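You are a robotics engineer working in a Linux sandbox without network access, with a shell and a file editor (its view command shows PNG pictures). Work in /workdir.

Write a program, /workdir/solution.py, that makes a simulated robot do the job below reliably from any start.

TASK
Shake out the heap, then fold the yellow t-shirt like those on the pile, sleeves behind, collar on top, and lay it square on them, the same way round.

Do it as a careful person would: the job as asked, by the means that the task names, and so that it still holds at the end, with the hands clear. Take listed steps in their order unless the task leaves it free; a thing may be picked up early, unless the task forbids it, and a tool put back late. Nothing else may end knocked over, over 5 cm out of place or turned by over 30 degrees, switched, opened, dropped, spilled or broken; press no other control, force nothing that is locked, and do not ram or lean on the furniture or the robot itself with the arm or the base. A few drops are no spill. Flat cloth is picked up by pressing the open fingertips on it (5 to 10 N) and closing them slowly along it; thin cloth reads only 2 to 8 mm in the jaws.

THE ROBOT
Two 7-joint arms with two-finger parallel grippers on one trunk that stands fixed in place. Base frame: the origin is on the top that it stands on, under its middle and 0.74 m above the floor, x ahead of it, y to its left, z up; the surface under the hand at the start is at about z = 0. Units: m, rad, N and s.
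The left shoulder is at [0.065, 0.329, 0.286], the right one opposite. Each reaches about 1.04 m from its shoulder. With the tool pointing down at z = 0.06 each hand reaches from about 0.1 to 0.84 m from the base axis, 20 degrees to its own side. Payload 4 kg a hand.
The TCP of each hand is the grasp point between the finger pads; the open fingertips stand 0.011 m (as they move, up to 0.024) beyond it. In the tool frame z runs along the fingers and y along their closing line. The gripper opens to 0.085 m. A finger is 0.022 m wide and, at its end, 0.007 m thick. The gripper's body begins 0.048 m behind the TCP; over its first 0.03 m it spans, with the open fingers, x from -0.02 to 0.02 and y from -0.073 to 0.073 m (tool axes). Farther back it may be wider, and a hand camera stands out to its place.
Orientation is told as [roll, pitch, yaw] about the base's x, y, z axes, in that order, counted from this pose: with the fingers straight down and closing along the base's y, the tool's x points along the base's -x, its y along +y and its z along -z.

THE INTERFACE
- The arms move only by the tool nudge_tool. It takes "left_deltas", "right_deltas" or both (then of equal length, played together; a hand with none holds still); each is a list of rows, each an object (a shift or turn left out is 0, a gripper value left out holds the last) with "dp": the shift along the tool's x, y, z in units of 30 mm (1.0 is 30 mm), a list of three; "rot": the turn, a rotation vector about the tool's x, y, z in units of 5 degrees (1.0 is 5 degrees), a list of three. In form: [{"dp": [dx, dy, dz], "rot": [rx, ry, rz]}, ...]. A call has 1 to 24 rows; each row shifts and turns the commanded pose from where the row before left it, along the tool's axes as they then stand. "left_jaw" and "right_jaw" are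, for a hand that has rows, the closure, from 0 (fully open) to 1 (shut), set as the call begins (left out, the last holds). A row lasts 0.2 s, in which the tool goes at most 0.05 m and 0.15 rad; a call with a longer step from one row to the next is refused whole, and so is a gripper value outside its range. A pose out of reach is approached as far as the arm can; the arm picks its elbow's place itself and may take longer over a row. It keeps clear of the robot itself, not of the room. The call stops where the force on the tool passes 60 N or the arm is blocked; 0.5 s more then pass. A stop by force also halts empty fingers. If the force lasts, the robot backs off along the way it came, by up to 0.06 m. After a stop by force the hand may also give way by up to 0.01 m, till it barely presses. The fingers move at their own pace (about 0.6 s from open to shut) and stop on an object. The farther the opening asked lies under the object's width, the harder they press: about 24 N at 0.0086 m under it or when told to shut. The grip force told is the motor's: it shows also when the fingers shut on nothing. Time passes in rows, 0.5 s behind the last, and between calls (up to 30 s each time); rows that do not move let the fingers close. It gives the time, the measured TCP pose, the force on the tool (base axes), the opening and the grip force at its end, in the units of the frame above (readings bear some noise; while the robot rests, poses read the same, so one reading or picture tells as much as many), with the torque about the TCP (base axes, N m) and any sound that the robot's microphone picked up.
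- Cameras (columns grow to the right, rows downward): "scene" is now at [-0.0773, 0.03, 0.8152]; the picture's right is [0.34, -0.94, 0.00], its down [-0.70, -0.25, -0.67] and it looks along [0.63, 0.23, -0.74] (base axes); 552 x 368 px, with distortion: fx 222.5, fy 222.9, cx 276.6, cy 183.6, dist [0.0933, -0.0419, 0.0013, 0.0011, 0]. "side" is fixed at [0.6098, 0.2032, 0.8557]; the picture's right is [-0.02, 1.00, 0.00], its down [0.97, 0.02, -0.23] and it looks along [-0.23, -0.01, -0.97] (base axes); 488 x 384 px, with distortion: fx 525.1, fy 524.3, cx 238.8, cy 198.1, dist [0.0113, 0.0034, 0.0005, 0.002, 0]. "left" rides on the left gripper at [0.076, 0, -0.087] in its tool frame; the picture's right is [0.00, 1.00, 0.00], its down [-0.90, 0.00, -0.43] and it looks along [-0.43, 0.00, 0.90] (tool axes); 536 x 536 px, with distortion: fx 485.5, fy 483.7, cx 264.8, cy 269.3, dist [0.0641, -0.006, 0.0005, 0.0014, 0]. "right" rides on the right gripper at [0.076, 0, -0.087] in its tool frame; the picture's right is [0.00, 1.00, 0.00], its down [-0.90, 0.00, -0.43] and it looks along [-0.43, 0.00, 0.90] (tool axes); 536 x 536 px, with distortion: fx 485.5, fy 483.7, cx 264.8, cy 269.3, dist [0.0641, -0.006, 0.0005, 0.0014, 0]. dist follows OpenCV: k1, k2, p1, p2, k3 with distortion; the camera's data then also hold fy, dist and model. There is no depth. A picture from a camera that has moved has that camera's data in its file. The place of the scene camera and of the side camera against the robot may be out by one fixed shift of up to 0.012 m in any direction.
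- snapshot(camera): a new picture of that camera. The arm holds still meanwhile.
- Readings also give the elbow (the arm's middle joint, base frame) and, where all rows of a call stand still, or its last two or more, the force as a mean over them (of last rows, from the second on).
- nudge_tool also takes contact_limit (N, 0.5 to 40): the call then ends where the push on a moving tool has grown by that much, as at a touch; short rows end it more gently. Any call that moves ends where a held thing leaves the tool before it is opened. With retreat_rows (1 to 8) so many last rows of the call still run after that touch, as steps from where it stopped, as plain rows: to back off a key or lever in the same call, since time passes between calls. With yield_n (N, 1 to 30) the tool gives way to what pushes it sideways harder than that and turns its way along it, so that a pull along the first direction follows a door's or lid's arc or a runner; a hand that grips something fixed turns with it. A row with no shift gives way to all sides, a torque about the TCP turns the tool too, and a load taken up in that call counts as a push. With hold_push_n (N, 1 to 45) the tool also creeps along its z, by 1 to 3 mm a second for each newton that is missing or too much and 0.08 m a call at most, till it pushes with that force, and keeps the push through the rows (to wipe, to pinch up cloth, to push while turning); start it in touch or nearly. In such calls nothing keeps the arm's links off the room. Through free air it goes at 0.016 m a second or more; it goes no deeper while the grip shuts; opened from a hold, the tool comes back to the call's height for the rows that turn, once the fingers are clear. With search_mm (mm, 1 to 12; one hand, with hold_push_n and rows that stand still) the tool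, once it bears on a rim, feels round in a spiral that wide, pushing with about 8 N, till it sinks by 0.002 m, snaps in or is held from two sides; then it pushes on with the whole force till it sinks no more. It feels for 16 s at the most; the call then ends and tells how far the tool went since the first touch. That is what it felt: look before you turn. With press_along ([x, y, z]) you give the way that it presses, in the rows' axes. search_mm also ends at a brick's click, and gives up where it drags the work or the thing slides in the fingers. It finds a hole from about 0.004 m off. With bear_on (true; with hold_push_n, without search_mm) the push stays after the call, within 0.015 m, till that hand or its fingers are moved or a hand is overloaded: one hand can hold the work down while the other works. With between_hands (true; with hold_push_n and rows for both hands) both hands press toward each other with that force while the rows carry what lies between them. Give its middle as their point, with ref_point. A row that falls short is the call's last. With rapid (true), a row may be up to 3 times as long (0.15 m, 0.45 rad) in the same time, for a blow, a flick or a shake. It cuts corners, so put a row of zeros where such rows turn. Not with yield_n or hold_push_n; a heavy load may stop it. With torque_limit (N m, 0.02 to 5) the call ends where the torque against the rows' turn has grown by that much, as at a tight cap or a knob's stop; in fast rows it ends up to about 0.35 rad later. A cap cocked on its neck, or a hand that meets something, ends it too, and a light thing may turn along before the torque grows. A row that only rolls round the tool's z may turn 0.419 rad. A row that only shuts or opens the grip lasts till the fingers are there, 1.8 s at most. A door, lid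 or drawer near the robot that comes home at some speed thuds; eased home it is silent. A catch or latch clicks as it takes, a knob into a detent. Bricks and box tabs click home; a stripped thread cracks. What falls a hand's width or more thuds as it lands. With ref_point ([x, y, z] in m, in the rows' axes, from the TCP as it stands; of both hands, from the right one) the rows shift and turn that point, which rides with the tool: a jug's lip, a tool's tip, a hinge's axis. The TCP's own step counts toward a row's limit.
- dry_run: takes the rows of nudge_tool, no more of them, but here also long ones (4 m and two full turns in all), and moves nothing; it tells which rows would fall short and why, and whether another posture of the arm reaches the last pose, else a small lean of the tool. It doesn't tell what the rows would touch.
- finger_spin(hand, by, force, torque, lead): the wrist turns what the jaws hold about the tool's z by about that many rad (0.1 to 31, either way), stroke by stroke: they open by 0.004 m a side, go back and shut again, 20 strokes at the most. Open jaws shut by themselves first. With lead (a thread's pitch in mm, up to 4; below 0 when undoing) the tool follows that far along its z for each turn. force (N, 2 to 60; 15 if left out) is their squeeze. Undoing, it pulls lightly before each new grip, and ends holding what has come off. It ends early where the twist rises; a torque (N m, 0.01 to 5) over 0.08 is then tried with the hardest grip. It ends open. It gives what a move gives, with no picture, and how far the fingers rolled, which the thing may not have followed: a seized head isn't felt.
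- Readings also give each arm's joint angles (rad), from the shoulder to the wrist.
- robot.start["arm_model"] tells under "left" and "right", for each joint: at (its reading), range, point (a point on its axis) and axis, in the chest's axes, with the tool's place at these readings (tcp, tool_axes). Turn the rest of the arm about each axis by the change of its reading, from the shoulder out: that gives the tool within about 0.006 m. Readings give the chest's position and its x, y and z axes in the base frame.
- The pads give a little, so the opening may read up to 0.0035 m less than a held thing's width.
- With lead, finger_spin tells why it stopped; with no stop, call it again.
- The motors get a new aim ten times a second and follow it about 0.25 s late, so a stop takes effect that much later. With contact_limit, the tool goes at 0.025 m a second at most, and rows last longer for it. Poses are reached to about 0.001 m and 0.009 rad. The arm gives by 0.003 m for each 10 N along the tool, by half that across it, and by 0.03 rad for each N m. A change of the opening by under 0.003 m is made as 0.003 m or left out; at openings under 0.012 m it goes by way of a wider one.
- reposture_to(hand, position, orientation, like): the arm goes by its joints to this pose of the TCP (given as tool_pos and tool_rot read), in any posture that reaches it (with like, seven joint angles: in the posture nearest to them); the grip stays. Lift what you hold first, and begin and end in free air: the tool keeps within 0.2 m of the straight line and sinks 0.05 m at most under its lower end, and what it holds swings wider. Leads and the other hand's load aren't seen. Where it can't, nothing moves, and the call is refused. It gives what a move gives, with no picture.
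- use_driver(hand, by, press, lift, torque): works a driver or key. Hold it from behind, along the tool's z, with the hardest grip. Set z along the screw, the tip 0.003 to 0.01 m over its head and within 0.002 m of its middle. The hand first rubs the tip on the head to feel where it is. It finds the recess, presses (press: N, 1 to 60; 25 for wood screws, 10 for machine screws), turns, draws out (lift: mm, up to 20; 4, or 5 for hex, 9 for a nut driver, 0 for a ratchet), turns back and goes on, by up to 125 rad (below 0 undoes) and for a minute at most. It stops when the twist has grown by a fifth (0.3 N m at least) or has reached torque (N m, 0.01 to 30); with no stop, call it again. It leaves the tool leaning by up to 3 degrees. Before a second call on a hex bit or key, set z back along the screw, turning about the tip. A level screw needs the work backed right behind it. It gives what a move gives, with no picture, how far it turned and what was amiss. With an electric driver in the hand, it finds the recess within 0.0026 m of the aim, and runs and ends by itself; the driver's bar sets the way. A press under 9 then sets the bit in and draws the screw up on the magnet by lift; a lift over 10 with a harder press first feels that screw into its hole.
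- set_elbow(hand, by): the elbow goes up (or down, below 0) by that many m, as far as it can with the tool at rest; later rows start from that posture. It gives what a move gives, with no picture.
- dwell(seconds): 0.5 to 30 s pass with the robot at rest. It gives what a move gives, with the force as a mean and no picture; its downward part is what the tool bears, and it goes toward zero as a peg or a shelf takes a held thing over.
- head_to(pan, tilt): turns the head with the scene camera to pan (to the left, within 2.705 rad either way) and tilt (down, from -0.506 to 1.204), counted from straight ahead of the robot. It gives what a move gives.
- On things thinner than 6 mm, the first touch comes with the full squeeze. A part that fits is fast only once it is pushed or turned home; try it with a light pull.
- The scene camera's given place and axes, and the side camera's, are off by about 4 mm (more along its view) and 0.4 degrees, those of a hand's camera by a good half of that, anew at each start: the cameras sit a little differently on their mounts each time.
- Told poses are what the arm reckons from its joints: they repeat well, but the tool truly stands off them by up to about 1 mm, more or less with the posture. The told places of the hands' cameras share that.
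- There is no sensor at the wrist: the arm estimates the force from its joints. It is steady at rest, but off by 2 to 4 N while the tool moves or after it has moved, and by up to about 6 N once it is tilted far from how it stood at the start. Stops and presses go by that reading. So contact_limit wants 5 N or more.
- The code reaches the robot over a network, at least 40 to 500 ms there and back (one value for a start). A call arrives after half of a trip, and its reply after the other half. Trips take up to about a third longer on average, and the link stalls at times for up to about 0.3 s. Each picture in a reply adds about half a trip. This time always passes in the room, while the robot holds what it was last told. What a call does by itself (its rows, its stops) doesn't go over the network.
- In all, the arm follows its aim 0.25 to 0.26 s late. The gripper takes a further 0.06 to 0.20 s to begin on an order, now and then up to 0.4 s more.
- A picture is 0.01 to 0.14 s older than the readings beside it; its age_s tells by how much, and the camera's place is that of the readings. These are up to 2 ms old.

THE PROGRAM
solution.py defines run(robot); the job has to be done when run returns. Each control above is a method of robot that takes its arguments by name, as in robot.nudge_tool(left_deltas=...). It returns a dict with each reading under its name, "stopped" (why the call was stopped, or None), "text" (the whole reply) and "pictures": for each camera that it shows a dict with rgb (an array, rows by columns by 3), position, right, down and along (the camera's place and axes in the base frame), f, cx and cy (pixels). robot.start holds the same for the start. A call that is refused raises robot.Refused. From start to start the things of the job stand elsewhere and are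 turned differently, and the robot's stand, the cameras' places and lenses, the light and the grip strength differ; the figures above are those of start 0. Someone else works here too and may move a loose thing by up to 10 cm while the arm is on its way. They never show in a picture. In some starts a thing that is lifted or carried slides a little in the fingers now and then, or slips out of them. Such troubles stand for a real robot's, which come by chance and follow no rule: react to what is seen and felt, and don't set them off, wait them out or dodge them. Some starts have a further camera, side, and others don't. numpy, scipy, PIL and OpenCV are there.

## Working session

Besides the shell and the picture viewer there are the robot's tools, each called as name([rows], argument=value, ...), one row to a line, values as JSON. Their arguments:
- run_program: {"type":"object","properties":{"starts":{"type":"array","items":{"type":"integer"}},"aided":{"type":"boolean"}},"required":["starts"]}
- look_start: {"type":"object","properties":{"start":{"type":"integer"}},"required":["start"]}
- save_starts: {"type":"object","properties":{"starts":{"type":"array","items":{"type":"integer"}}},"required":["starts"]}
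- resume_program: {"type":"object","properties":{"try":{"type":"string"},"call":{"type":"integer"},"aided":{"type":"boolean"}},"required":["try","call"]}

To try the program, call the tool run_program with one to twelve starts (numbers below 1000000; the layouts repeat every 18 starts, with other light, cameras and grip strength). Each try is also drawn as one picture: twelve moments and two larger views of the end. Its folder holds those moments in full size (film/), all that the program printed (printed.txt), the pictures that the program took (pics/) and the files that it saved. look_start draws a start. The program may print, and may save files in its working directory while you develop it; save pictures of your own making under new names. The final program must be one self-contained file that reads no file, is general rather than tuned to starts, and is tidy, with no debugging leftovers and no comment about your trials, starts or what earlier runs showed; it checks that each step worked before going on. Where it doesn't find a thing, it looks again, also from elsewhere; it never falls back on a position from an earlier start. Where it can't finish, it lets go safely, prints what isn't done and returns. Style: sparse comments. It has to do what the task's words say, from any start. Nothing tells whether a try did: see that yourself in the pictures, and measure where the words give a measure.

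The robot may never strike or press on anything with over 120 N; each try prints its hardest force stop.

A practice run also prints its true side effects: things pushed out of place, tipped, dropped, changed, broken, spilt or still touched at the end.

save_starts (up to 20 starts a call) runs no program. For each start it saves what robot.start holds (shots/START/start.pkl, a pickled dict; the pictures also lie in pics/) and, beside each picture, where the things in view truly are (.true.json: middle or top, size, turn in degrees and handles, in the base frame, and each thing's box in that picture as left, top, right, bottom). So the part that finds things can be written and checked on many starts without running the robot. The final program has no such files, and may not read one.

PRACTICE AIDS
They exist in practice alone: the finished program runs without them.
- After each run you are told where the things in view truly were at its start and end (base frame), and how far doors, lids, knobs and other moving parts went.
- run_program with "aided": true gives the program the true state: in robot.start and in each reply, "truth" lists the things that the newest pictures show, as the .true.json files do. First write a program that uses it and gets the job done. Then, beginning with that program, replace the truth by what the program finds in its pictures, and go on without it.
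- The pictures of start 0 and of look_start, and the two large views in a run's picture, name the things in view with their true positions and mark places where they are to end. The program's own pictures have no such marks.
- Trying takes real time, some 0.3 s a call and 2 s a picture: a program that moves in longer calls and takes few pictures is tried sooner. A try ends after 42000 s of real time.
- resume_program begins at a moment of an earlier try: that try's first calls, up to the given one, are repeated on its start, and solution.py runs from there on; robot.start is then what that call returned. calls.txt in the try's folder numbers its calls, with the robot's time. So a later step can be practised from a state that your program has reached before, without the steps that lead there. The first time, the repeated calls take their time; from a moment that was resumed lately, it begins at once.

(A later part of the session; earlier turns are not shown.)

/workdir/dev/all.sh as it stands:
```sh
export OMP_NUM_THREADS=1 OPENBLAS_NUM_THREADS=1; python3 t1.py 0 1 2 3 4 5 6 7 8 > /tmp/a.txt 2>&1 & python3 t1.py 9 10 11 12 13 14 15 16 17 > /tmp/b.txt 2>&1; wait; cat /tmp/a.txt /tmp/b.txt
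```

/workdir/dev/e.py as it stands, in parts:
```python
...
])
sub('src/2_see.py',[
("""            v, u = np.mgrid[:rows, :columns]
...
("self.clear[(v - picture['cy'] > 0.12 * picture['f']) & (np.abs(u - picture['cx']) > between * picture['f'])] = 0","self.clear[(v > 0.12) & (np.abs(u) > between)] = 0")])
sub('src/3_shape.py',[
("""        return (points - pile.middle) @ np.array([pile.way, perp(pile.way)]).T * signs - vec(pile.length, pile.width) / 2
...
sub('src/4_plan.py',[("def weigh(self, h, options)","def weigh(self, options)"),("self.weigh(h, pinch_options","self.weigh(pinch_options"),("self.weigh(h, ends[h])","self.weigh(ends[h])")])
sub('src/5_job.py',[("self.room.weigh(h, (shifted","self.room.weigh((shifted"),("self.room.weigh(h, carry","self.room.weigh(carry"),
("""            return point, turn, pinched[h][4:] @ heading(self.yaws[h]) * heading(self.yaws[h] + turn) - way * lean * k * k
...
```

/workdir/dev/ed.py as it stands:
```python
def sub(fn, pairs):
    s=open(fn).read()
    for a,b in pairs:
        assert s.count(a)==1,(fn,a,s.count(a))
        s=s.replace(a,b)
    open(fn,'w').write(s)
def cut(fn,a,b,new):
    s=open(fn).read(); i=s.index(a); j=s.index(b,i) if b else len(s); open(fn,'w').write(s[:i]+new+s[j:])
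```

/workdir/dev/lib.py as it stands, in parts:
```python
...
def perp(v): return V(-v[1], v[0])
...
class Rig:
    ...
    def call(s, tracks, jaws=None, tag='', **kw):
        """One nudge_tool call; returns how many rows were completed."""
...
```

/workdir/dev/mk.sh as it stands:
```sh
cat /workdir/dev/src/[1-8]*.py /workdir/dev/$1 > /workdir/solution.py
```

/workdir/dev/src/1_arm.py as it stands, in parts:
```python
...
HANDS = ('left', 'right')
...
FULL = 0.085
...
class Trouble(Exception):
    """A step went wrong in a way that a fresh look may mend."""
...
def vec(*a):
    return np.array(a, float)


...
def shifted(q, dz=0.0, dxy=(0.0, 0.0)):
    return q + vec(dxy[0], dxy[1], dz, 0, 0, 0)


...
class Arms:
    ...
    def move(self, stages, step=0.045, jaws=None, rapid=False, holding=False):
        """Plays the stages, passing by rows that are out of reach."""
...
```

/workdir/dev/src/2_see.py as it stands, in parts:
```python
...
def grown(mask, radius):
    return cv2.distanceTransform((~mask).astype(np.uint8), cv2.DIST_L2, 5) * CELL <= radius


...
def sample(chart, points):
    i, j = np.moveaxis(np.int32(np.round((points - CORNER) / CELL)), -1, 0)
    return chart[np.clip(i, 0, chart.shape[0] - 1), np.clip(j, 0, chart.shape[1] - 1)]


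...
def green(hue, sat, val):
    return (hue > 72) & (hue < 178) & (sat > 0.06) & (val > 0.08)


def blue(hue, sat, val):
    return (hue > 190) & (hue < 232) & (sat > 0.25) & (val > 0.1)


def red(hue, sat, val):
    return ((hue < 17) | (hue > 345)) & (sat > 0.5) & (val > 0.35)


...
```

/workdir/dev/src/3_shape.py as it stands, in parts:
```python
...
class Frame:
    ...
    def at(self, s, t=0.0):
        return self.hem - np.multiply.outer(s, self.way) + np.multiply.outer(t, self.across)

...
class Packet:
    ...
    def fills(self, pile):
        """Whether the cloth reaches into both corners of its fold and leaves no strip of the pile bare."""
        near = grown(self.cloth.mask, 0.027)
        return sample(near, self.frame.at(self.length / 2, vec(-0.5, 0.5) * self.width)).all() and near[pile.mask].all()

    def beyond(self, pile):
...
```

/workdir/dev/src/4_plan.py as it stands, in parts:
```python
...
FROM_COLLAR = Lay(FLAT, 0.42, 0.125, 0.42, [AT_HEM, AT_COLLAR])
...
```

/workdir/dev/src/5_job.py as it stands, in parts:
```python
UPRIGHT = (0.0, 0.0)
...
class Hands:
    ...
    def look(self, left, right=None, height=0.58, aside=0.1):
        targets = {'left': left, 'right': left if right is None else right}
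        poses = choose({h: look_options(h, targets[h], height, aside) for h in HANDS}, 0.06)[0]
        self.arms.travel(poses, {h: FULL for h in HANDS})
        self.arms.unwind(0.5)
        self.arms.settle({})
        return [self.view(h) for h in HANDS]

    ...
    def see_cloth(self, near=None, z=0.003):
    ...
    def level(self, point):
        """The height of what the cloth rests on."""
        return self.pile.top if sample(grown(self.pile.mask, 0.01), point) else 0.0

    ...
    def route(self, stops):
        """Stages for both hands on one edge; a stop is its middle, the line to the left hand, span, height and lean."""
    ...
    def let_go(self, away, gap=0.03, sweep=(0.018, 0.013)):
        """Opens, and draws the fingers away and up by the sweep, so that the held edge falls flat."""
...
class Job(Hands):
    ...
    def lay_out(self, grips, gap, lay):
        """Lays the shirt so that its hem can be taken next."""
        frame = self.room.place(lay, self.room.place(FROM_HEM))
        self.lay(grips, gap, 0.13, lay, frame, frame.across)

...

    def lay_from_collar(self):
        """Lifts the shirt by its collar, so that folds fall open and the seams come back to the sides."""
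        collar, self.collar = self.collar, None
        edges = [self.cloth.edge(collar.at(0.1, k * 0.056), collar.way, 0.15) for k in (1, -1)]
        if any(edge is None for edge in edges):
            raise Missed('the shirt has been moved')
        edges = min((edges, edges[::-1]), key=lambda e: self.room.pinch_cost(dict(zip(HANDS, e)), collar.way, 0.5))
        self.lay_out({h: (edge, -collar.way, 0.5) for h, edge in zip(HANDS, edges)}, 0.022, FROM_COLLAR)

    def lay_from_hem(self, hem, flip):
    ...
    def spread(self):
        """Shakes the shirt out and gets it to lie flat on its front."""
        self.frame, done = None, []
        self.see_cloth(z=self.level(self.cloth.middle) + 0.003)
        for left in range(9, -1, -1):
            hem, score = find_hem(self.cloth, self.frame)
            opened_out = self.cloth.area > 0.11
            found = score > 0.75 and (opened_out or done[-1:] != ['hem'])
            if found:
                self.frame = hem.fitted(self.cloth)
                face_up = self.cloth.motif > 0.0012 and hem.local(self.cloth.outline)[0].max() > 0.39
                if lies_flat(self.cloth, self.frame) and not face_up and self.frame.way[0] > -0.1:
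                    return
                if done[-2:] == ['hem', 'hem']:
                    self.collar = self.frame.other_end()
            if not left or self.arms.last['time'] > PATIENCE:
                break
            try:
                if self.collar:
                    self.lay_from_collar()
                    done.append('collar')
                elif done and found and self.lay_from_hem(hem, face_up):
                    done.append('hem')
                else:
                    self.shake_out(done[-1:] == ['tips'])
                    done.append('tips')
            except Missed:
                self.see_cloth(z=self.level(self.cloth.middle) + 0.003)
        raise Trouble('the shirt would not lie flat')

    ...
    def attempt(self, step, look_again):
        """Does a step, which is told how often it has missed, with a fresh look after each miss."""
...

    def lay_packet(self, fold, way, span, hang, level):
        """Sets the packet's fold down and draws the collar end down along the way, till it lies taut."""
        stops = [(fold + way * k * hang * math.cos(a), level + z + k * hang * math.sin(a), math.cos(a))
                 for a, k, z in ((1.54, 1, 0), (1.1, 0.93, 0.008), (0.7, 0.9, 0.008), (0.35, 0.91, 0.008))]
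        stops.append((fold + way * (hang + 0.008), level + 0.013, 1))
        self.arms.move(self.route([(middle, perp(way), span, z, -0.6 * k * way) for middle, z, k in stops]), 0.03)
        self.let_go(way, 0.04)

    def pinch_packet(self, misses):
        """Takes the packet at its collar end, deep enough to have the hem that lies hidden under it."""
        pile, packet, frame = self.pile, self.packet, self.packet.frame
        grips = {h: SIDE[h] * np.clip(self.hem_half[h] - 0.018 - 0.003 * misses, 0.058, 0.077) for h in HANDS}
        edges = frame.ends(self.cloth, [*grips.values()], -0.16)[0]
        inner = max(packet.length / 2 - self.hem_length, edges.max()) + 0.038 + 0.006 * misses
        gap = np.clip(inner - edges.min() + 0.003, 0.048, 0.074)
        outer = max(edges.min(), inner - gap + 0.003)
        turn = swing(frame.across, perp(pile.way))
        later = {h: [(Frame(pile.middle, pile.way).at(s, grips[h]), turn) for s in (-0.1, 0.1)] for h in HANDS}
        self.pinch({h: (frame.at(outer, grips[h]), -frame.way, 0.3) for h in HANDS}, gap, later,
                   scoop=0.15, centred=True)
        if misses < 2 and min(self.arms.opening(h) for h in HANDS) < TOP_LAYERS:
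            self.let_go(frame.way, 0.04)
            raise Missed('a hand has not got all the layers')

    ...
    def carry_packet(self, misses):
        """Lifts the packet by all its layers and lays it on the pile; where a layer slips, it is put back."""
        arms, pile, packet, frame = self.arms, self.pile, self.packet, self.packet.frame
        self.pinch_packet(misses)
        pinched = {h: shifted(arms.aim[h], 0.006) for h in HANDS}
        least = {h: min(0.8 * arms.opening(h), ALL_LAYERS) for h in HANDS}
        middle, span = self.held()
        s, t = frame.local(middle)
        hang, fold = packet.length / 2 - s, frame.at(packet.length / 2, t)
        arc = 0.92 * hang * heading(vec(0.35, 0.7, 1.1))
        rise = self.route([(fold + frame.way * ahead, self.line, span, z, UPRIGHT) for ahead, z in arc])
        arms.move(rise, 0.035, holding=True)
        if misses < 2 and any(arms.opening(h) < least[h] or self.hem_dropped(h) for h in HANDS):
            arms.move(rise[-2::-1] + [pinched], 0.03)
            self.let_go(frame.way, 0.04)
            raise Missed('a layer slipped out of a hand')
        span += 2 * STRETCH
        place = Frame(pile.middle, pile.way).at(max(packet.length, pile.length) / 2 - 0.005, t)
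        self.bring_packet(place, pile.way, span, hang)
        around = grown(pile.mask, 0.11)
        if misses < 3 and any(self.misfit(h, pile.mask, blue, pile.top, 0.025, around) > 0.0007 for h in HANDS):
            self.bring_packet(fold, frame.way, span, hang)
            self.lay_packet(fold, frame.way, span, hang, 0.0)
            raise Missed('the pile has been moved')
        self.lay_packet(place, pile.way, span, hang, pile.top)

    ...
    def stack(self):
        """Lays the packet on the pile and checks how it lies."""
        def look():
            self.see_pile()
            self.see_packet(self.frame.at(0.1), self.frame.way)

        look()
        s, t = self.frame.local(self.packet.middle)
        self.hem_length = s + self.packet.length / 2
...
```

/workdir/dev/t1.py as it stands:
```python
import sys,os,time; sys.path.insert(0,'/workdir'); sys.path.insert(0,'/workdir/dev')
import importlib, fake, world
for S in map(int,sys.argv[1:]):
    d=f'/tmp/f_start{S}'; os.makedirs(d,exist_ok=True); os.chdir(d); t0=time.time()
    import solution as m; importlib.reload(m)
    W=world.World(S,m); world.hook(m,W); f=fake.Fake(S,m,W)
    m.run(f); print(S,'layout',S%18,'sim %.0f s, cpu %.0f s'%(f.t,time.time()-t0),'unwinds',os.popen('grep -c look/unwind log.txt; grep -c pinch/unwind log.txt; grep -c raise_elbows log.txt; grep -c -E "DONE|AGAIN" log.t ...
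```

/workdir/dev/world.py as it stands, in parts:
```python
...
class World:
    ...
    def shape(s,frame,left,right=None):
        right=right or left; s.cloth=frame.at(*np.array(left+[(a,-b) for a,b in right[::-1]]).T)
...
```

View /workdir/dev/v/a.png

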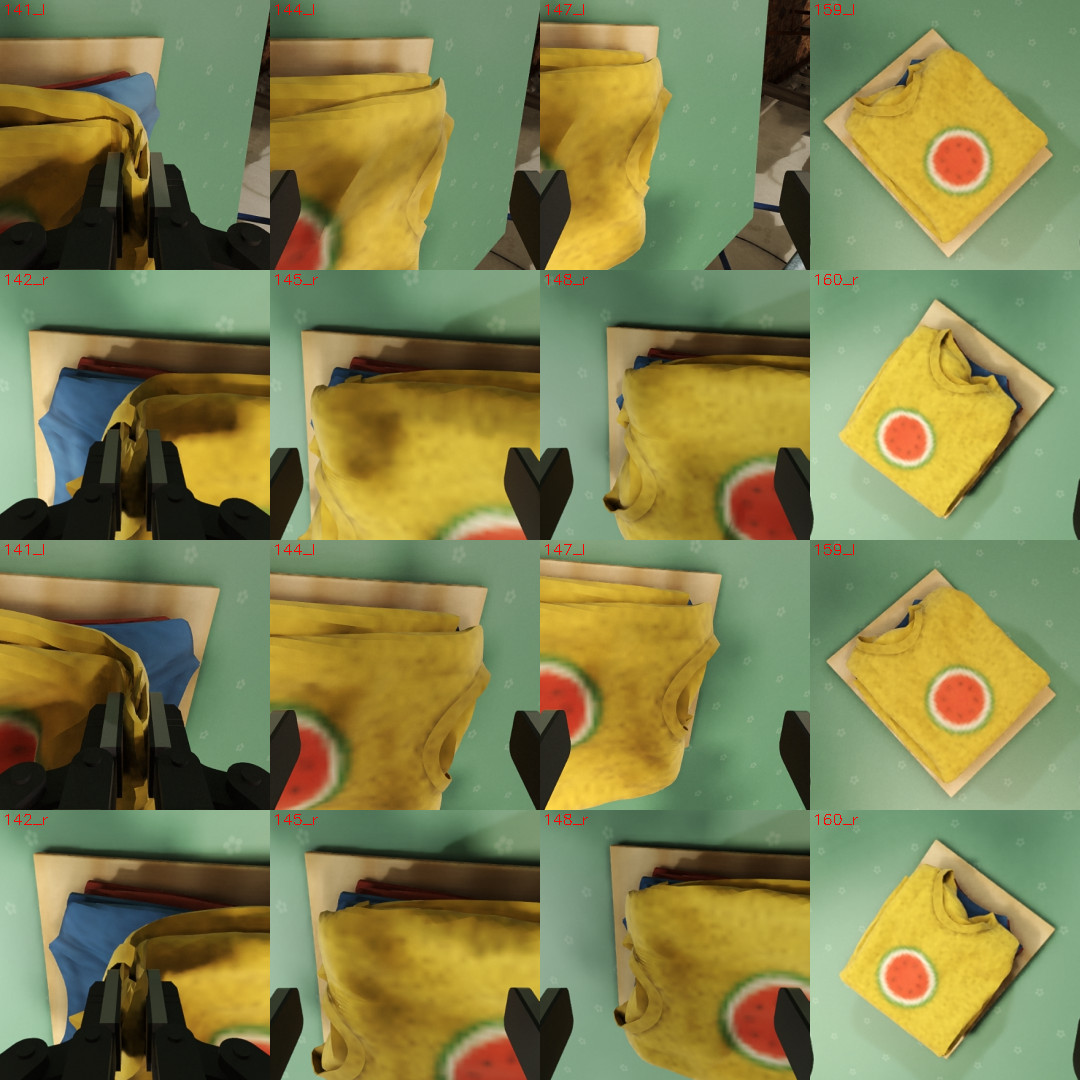

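```bash
cd /workdir/dev; python3 - <<'E'
from ed import *
sub('src/2_see.py',[
("(hue > 72) & (hue < 178)","(hue > 66) & (hue < 178)"),
('''def blue(hue, sat, val):
    return (hue > 190) & (hue < 232) & (sat > 0.25) & (val > 0.1)
''','''def blue(hue, sat, val):
    """A camera with a warm cast shows the pile pale, and then less saturation will do."""
    bluish = (hue > 190) & (hue < 232) & (val > 0.1)
    sure = bluish & (sat > 0.15) & (val > 0.25)
    full = np.percentile(sat[sure], 80) if sure.sum() > 2000 else 1.0
    return bluish & (sat > min(0.25, 0.5 * full))
'''),
])
sub('src/3_shape.py',[
('''        near = grown(self.cloth.mask, 0.027)
        return sample(near, self.frame.at(self.length / 2, vec(-0.5, 0.5) * self.width)).all() and near[pile.mask].all()
''','''        ends = self.frame.at(self.length / 2, vec(-0.5, 0.5) * self.width)
        return sample(grown(self.cloth.mask, 0.028), ends).all() and grown(self.cloth.mask, 0.034)[pile.mask].all()
'''),
])
sub('src/5_job.py',[
('''    def lay_from_collar(self):
        """Lifts the shirt by its collar, so that folds fall open and the seams come back to the sides."""
        collar, self.collar = self.collar, None
        edges''','''    def lay_from_collar(self, collar, misses):
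        """Lifts the shirt by its collar, so that folds fall open and the seams come back to the sides."""
        edges'''),
('''        self.lay_out({h: (edge, -collar.way, 0.5) for h, edge in zip(HANDS, edges)}, 0.022, FROM_COLLAR)
''','''        gap = 0.025 + 0.006 * misses
        self.lay_out({h: (edge, -collar.way, 0.5) for h, edge in zip(HANDS, edges)}, gap, FROM_COLLAR)
'''),
('''        self.frame, done = None, []
        self.see_cloth(z=self.level(self.cloth.middle) + 0.003)
''','''        def look():
            self.see_cloth(z=self.level(self.cloth.middle) + 0.003)

        self.frame, done = None, []
        look()
'''),
('''                    self.lay_from_collar()
''','''                    collar, self.collar = self.collar, None
                    self.attempt(lambda misses: self.lay_from_collar(collar, misses), look)
'''),
('''            except Missed:
                self.see_cloth(z=self.level(self.cloth.middle) + 0.003)
        raise Trouble('the shirt would not lie flat')''','''            except Missed:
                look()
        raise Trouble('the shirt would not lie flat')'''),
('''    def lay_packet(self, fold, way, span, hang, level):
        """Sets the packet's fold down and draws the collar end down along the way, till it lies taut."""
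        stops = [(fold + way * k * hang * math.cos(a), level + z + k * hang * math.sin(a), math.cos(a))
                 for a, k, z in ((1.54, 1, 0), (1.1, 0.93, 0.008), (0.7, 0.9, 0.008), (0.35, 0.91, 0.008))]
        stops.append((fold + way * (hang + 0.008), level + 0.013, 1))
        self.arms.move(self.route([(middle, perp(way), span, z, -0.6 * k * way) for middle, z, k in stops]), 0.03)
        self.let_go(way, 0.04)
''','''    def lay_packet(self, fold, way, span, hang, level, skip=0):
        """Sets the packet's fold down and draws the collar end down along the way.

        The fingers point ahead and open a little above the place, so that the pinched edge springs out before it lands.
        """
        arms = self.arms
        stops = [(fold + way * k * hang * math.cos(a), level + z + k * hang * math.sin(a), math.cos(a))
                 for a, k, z in ((1.54, 1, 0), (1.1, 0.93, 0.008), (0.7, 0.9, 0.008))[skip:]]
        stops.append((fold + way * (hang - 0.013), level + 0.052, 1))
        arms.move(self.route([(middle, perp(way), span, z, 0.65 * k * way) for middle, z, k in stops]), 0.03)
        arms.call([{h: shifted(arms.aim[h], 0.001) for h in HANDS}], {h: FULL for h in HANDS})
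        self.yaws = {}
        with contextlib.suppress(OutOfReach):
            arms.move([{h: shifted(arms.aim[h], 0.04) for h in HANDS}])
'''),
("0.003, 0.048, 0.074)","0.003, 0.056 + 0.006 * misses, 0.074)"),
('''        pinched = {h: shifted(arms.aim[h], 0.006) for h in HANDS}
        least''','''        least'''),
('''        rise = self.route([(fold + frame.way * ahead, self.line, span, z, UPRIGHT) for ahead, z in arc])
        arms.move(rise, 0.035, holding=True)
''','''        rise = [(fold + frame.way * ahead, self.line, span, z, UPRIGHT) for ahead, z in arc]
        arms.move(self.route(rise), 0.035, holding=True)
'''),
('''            arms.move(rise[-2::-1] + [pinched], 0.03)
            self.let_go(frame.way, 0.04)
''','''            self.lay_packet(fold, frame.way, span, hang, 0.0, skip=2)
'''),
])
E
awk 'length>120{print FILENAME": "FNR}' src/[1-7]*.py; sh mk.sh x4.py; sh all.sh
```

```text
0 layout 0 sim 266 s, cpu 17 s unwinds ['13', '0', '0', '1'] 
# attempt missed a layer slipped out of a hand
# attempt missed a layer slipped out of a hand
# TROUBLE Trouble('the folded shirt is not like those on the pile')
1 layout 1 sim 256 s, cpu 31 s unwinds ['9', '0', '0', '1'] 
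32 [47.6|10] nudge spread/spread/lay_from_hem/lay/lay 24  WARN clearance 0.011
# attempt missed a layer slipped out of a hand
# attempt missed a layer slipped out of a hand
# TROUBLE Trouble('the folded shirt is not like those on the pile')
193 [252.0|30] nudge spread/spread/lay_from_hem/lay/lay 24  WARN clearance 0.011
2 layout 2 sim 262 s, cpu 29 s unwinds ['9', '0', '0', '1'] 
# attempt missed a layer slipped out of a hand
# attempt missed a layer slipped out of a hand
152 [203.3|18] nudge stack/stack/see_packet/see_packet/see_cloth/see_cloth/look/travel 10  WARN clearance 0.003
# TROUBLE Trouble('the folded shirt is not like those on the pile')
3 layout 3 sim 288 s, cpu 17 s unwinds ['17', '0', '3', '1'] 
# attempt missed a layer slipped out of a hand
# attempt missed a layer slipped out of a hand
# TROUBLE Trouble('the folded shirt is not like those on the pile')
4 layout 4 sim 271 s, cpu 21 s unwinds ['12', '0', '3', '1'] 
# attempt missed a layer slipped out of a hand
# attempt missed a layer slipped out of a hand
# TROUBLE Trouble('the folded shirt is not like those on the pile')
5 layout 5 sim 287 s, cpu 17 s unwinds ['18', '0', '2', '1'] 
# attempt missed a layer slipped out of a hand
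# attempt missed a layer slipped out of a hand
# TROUBLE Trouble('the folded shirt is not square on the pile')
6 layout 6 sim 282 s, cpu 24 s unwinds ['15', '0', '4', '1'] 
# attempt missed a layer slipped out of a hand
# attempt missed a layer slipped out of a hand
# TROUBLE Trouble('the folded shirt is not like those on the pile')
7 layout 7 sim 283 s, cpu 21 s unwinds ['15', '0', '3', '1'] 
# attempt missed a layer slipped out of a hand
# attempt missed a layer slipped out of a hand
# TROUBLE Trouble('the folded shirt is not like those on the pile')
8 layout 8 sim 283 s, cpu 29 s unwinds ['16', '0', '1', '1'] 
85 [124.9|12] nudge fold/fold/attempt/attempt/logged/<lambda>/fold_across/pinch/pinch 5  WARN clearance 0.009
86 [126.4|12] nudge fold/fold/attempt/attempt/logged/<lambda>/fold_across/pinch/pinch 4  WARN clearance 0.008
102 [150.1|14] nudge stack/stack/attempt/attempt/logged/carry_packet/pinch_packet/pinch/pinch 5  WARN clearance 0.012
103 [151.6|14] nudge stack/stack/attempt/attempt/logged/carry_packet/pinch_packet/pinch/pinch 4  WARN clearance 0.012
# attempt missed a layer slipped out of a hand
# attempt missed a layer slipped out of a hand
# TROUBLE Trouble('the folded shirt is not like those on the pile')
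197 [276.8|29] nudge spread/spread/lay_from_hem/lay/lay 24  WARN clearance 0.010
9 layout 9 sim 270 s, cpu 29 s unwinds ['12', '0', '0', '1'] 
# attempt missed a layer slipped out of a hand
# attempt missed a layer slipped out of a hand
# TROUBLE Trouble('the folded shirt is not like those on the pile')
177 [228.9|24] nudge spread/spread/attempt/attempt/logged/<lambda>/lay_from_collar/lay_out/lay/lay/pinch/pinch 5  WARN clearance 0.012
178 [230.4|24] nudge spread/spread/attempt/attempt/logged/<lambda>/lay_from_collar/lay_out/lay/lay/pinch/pinch 4  WARN clearance 0.012
10 layout 10 sim 267 s, cpu 21 s unwinds ['8', '0', '4', '1'] 
# attempt missed a layer slipped out of a hand
# attempt missed a layer slipped out of a hand
# TROUBLE Trouble('the folded shirt is not like those on the pile')
11 layout 11 sim 277 s, cpu 23 s unwinds ['11', '0', '5', '1'] 
# attempt missed a layer slipped out of a hand
# attempt missed a layer slipped out of a hand
# TROUBLE Trouble('the folded shirt is not square on the pile')
12 layout 12 sim 265 s, cpu 15 s unwinds ['14', '0', '2', '1'] 
# attempt missed a layer slipped out of a hand
# attempt missed a layer slipped out of a hand
# TROUBLE Trouble('the folded shirt is not like those on the pile')
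13 layout 13 sim 270 s, cpu 17 s unwinds ['11', '0', '4', '1'] 
# attempt missed a layer slipped out of a hand
# attempt missed a layer slipped out of a hand
# TROUBLE Trouble('the folded shirt is not like those on the pile')
170 [218.4|15] nudge spread/spread/attempt/attempt/logged/<lambda>/lay_from_collar/lay_out/lay/lay/pinch/pinch/travel 9  WARN clearance 0.011
173 [220.1|15] nudge spread/spread/attempt/attempt/logged/<lambda>/lay_from_collar/lay_out/lay/lay/pinch/pinch 5  WARN clearance 0.010
174 [221.8|15] nudge spread/spread/attempt/attempt/logged/<lambda>/lay_from_collar/lay_out/lay/lay/pinch/pinch 5  WARN clearance 0.010
14 layout 14 sim 274 s, cpu 24 s unwinds ['15', '0', '1', '1'] 
20 [30.7|4] nudge spread/spread/shake_out/lay_out/lay/lay 19  WARN clearance 0.001
# attempt missed a layer slipped out of a hand
# attempt missed a layer slipped out of a hand
# TROUBLE Trouble('the folded shirt is not square on the pile')
15 layout 15 sim 262 s, cpu 24 s unwinds ['13', '0', '1', '1'] 
# attempt missed a layer slipped out of a hand
# attempt missed a layer slipped out of a hand
# TROUBLE Trouble('the folded shirt is not like those on the pile')
16 layout 16 sim 294 s, cpu 27 s unwinds ['17', '0', '6', '1'] 
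21 [34.0|4] nudge spread/spread/shake_out/lay_out/lay/lay/let_go 8  WARN clearance 0.003
# attempt missed a layer slipped out of a hand
# attempt missed a layer slipped out of a hand
# TROUBLE Trouble('the folded shirt is not square on the pile')
17 layout 17 sim 293 s, cpu 23 s unwinds ['19', '0', '3', '1'] 
86 [132.0|7] nudge fold/fold/attempt/attempt/logged/<lambda>/fold_across/pinch/pinch/travel 6  WARN clearance 0.011
90 [135.2|7] nudge fold/fold/attempt/attempt/logged/<lambda>/fold_across/pinch/pinch 5  WARN clearance 0.010
91 [136.7|7] nudge fold/fold/attempt/attempt/logged/<lambda>/fold_across/pinch/pinch 4  WARN clearance 0.010
# attempt missed a layer slipped out of a hand
# attempt missed a layer slipped out of a hand
# TROUBLE Trouble('the folded shirt is not like those on the pile')
188 [265.0|21] nudge spread/spread/attempt/attempt/logged/<lambda>/lay_from_collar/lay_out/lay/lay/let_go 7  WARN clearance 0.009
```

save_starts(starts=[387])

```text
shots/387: start.pkl, pics/000_scene.true.json, pics/000_right.true.json, pics/000_left.true.json, pics/000_side.true.json
```

```bash
cd /workdir/dev; cat world.py | tail -45; grep -E "^# (packet|pile)" /tmp/f_start0/log.txt
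```

```text
        b=T['folded blue t-shirt']; s.pc=np.array(b['centre'][:2]); s.pu=m.heading(math.radians(b['yaw']+90))
        tw=T['purple towel']['centre'][:2] if 'purple towel' in T else {2:(0.82,-0.25),16:(0.598,0.273)}[S%18]
        s.towel=np.array(tw)+np.array([[1,1],[1,-1],[-1,-1],[-1,1]])*[0.1,0.115]
        y=T['yellow t-shirt']; c=np.array(y['own_corners'])[2:,:2]; a=m.unit(c[1]-c[0]); n=m.perp(a); mid=c.mean(0); n=n*np.sign(n@(np.array(y['neck'][:2])-mid))
        s.cloth=mid+np.array([(-.122,0),(-.07,.08),(.05,.09),(.122,0),(.06,-.08),(-.05,-.07)])@np.array([a,n]); s.z=0.002
    def shape(s,frame,left,right=None):
        right=right or left; s.cloth=frame.at(*np.array(left+[(a,-b) for a,b in right[::-1]]).T)
    def jaw(s,f,h,w): return max(w,0.008 if s.motif else 0.003)
    def step(s,f): pass
    def render(s,p):
        m=s.m; im=np.zeros_like(p['rgb']); im[:]=(90,55,35)
        def fill(P,z,col):
            P=np.concatenate([np.linspace(a,b,12) for a,b in zip(P,np.roll(P,-1,0))]); X=np.c_[P,0*P[:,0]+z]
            q=dict(p); d=X-q['position']; dep=np.maximum(d@q['along'],0.05); x=d@q['right']/dep; y=d@q['down']/dep
            k=1+q['dist'][0]*np.minimum(x*x+y*y,1)+q['dist'][1]*np.minimum(x*x+y*y,1)**2
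            cv2.fillPoly(im,[np.int32(np.c_[x*k*q['f']+q['cx'],y*k*q['fy']+q['cy']]*16)],col,shift=4)
        R=np.array([s.pu,m.perp(s.pu)]); sq=np.array([[1,1],[1,-1],[-1,-1],[-1,1]])
        fill(s.table,0,(130,190,150)); fill(s.towel,0.01,(110,50,120)); fill(s.pc+(sq*[.135,.11])@R,0.01,(220,190,140))
        fill(s.pc+np.array([(.1,.09),(.109,.05),(.095,0),(.109,-.05),(.1,-.09),(-.109,-.09),(-.109,.09)])@R,0.044,(70,120,180))
        fill(s.cloth,s.z,(220,175,40))
        if s.motif: fill(s.cloth.mean(0)+sq*0.03,s.z,(200,50,30))
        return im
FLAT=[(0,.158),(.26,.166),(.27,.205),(.366,.21),(.394,.137),(.426,.064),(.436,.054),(.421,0.001)]
STRIP=[(0,.094),(.412,.094),(.426,.064),(.436,.054),(.421,0.001)]
def hook(m,W):
    J=m.Dev if hasattr(m,'Dev') else m.Job; W.done=set()
    lay0,fold0,go0=J.lay,J.fold_over,J.let_go
    def lay_(s,grips,gap,hover,lay,frame,line):
        W.next=(lay,frame); lay0(s,grips,gap,hover,lay,frame,line)
    def fold_(s,ends,way,*a,**k):
        fold0(s,ends,way,*a,**k)
        if abs(way@W.f.way)>0.8: W.motif=True; W.shape(W.f,[(-.002,.001),(-.015,.054),(0,.094),(.205,.094)])
        else:
            k=-np.sign(way@W.f.across); W.n=getattr(W,'n',0)+len(ends)
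            if W.n%2==0: W.done.add(k); W.shape(W.f,*[STRIP if k in W.done else FLAT for k in (1,-1)])
            else:
                part=[(0,.158),(.1,.14),(.3,.094)]+STRIP[1:] if W.f.local(list(ends.values())[0][:2])[0]>0.2 else [(0,.094)]+FLAT[1:]
                W.shape(W.f,*[part if j==k else STRIP if j in W.done else FLAT for j in (1,-1)])
    def go_(s,away,*a,**k):
        tips=[m.fingertips(s.arms.aim[h]) for h in s.yaws]; go0(s,away,*a,**k)
        if getattr(W,'next',None):
            lay,W.f=W.next; W.next=None; W.z=0.002; W.motif=False; W.done=set()
            W.shape(W.f,[(0,.158),(.2,.165),(.28,.21),(.32,.2)] if lay.hang<0.35 else FLAT if lay.span>0.2 else [(0,.15),(.3,.16),(.39,.13),(.42,.06)])
        elif tips[0][2]>0.045: W.shape(m.Frame(W.pc+W.pu*0.096,W.pu),[(-.002,.001),(-.015,.054),(0,.094),(.205,.094)]); W.z=0.055
    J.lay,J.fold_over,J.let_go=lay_,fold_,go_
# pile [ 0.3485 -0.0261] 26.9 top 0.051 size 0.219 0.183
# packet [0.5505 0.2328] -20.3 size 0.214 0.184 fill 0.96 motif 37 crease 0.0 beyond 
# pile [ 0.3485 -0.026 ] 26.9 top 0.052 size 0.218 0.182
# packet [0.5508 0.2326] -20.3 size 0.215 0.184 fill 0.96 motif 38 crease 0.0 beyond 
# pile [ 0.3481 -0.026 ] 26.9 top 0.051 size 0.217 0.182
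# packet [0.5504 0.233 ] -19.7 size 0.214 0.184 fill 0.96 motif 37 crease 0.0 beyond 
# packet [0.5477 0.2288] 9.7 size 0.229 0.216 fill 0.57 motif 43 crease 0.0 beyond 
```

```bash
cd /workdir/dev; python3 - <<'E'
from ed import *
sub('world.py',[("        elif tips[0][2]>0.045: W.shape(","    pk0=J.lay_packet\n    def pk_(s,fold,way,span,hang,level,**k):\n        pk0(s,fold,way,span,hang,level,**k)\n        if level: W.shape("),("J.lay,J.fold_over,J.let_go=lay_,fold_,go_","J.lay,J.fold_over,J.let_go,J.lay_packet=lay_,fold_,go_,pk_")])
E
python3 t1.py 0 | tail -4; cat src/[1-7]*.py > ../solution.py; md5sum ../solution.py; rm -rf old/src029; cp -r src old/src029
python3 - <<'E'
import sys,glob,json,cv2,numpy as np
sys.path.insert(0,'/workdir'); import solution as m
for S in [387,0,1,2,3,4,5]:
    out=[]
    for cam in ('left','right','scene'):
        rgb=cv2.GaussianBlur(cv2.imread(f'/workdir/shots/{S}/pics/000_{cam}.png')[...,::-1].copy(),(0,0),0.7)
        h,s,v=cv2.split(cv2.cvtColor(rgb.astype(np.float32)/255,cv2.COLOR_RGB2HSV))
        old=(h>190)&(h<232)&(s>0.25)&(v>0.1); out.append(f'{cam} old {old.sum()} new {m.blue(h,s,v).sum()}')
    print(S,*out,sep=' | ')
E
```

```text
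0 layout 0 sim 214 s, cpu 10 s unwinds ['11', '0', '0', '1'] 
# attempt missed a layer slipped out of a hand
# attempt missed a layer slipped out of a hand
b720d2bdf9c0372660ff70539be8c66b  ../solution.py
387 | left old 0 new 0 | right old 14601 new 15663 | scene old 4725 new 5137
0 | left old 0 new 0 | right old 77964 new 78015 | scene old 3084 new 3106
1 | left old 0 new 0 | right old 0 new 0 | scene old 3854 new 3856
2 | left old 0 new 0 | right old 131 new 131 | scene old 3207 new 3207
3 | left old 0 new 0 | right old 936 new 936 | scene old 4390 new 4425
4 | left old 0 new 0 | right old 36684 new 36684 | scene old 3907 new 3933
5 | left old 0 new 0 | right old 16529 new 16531 | scene old 4728 new 4826
```

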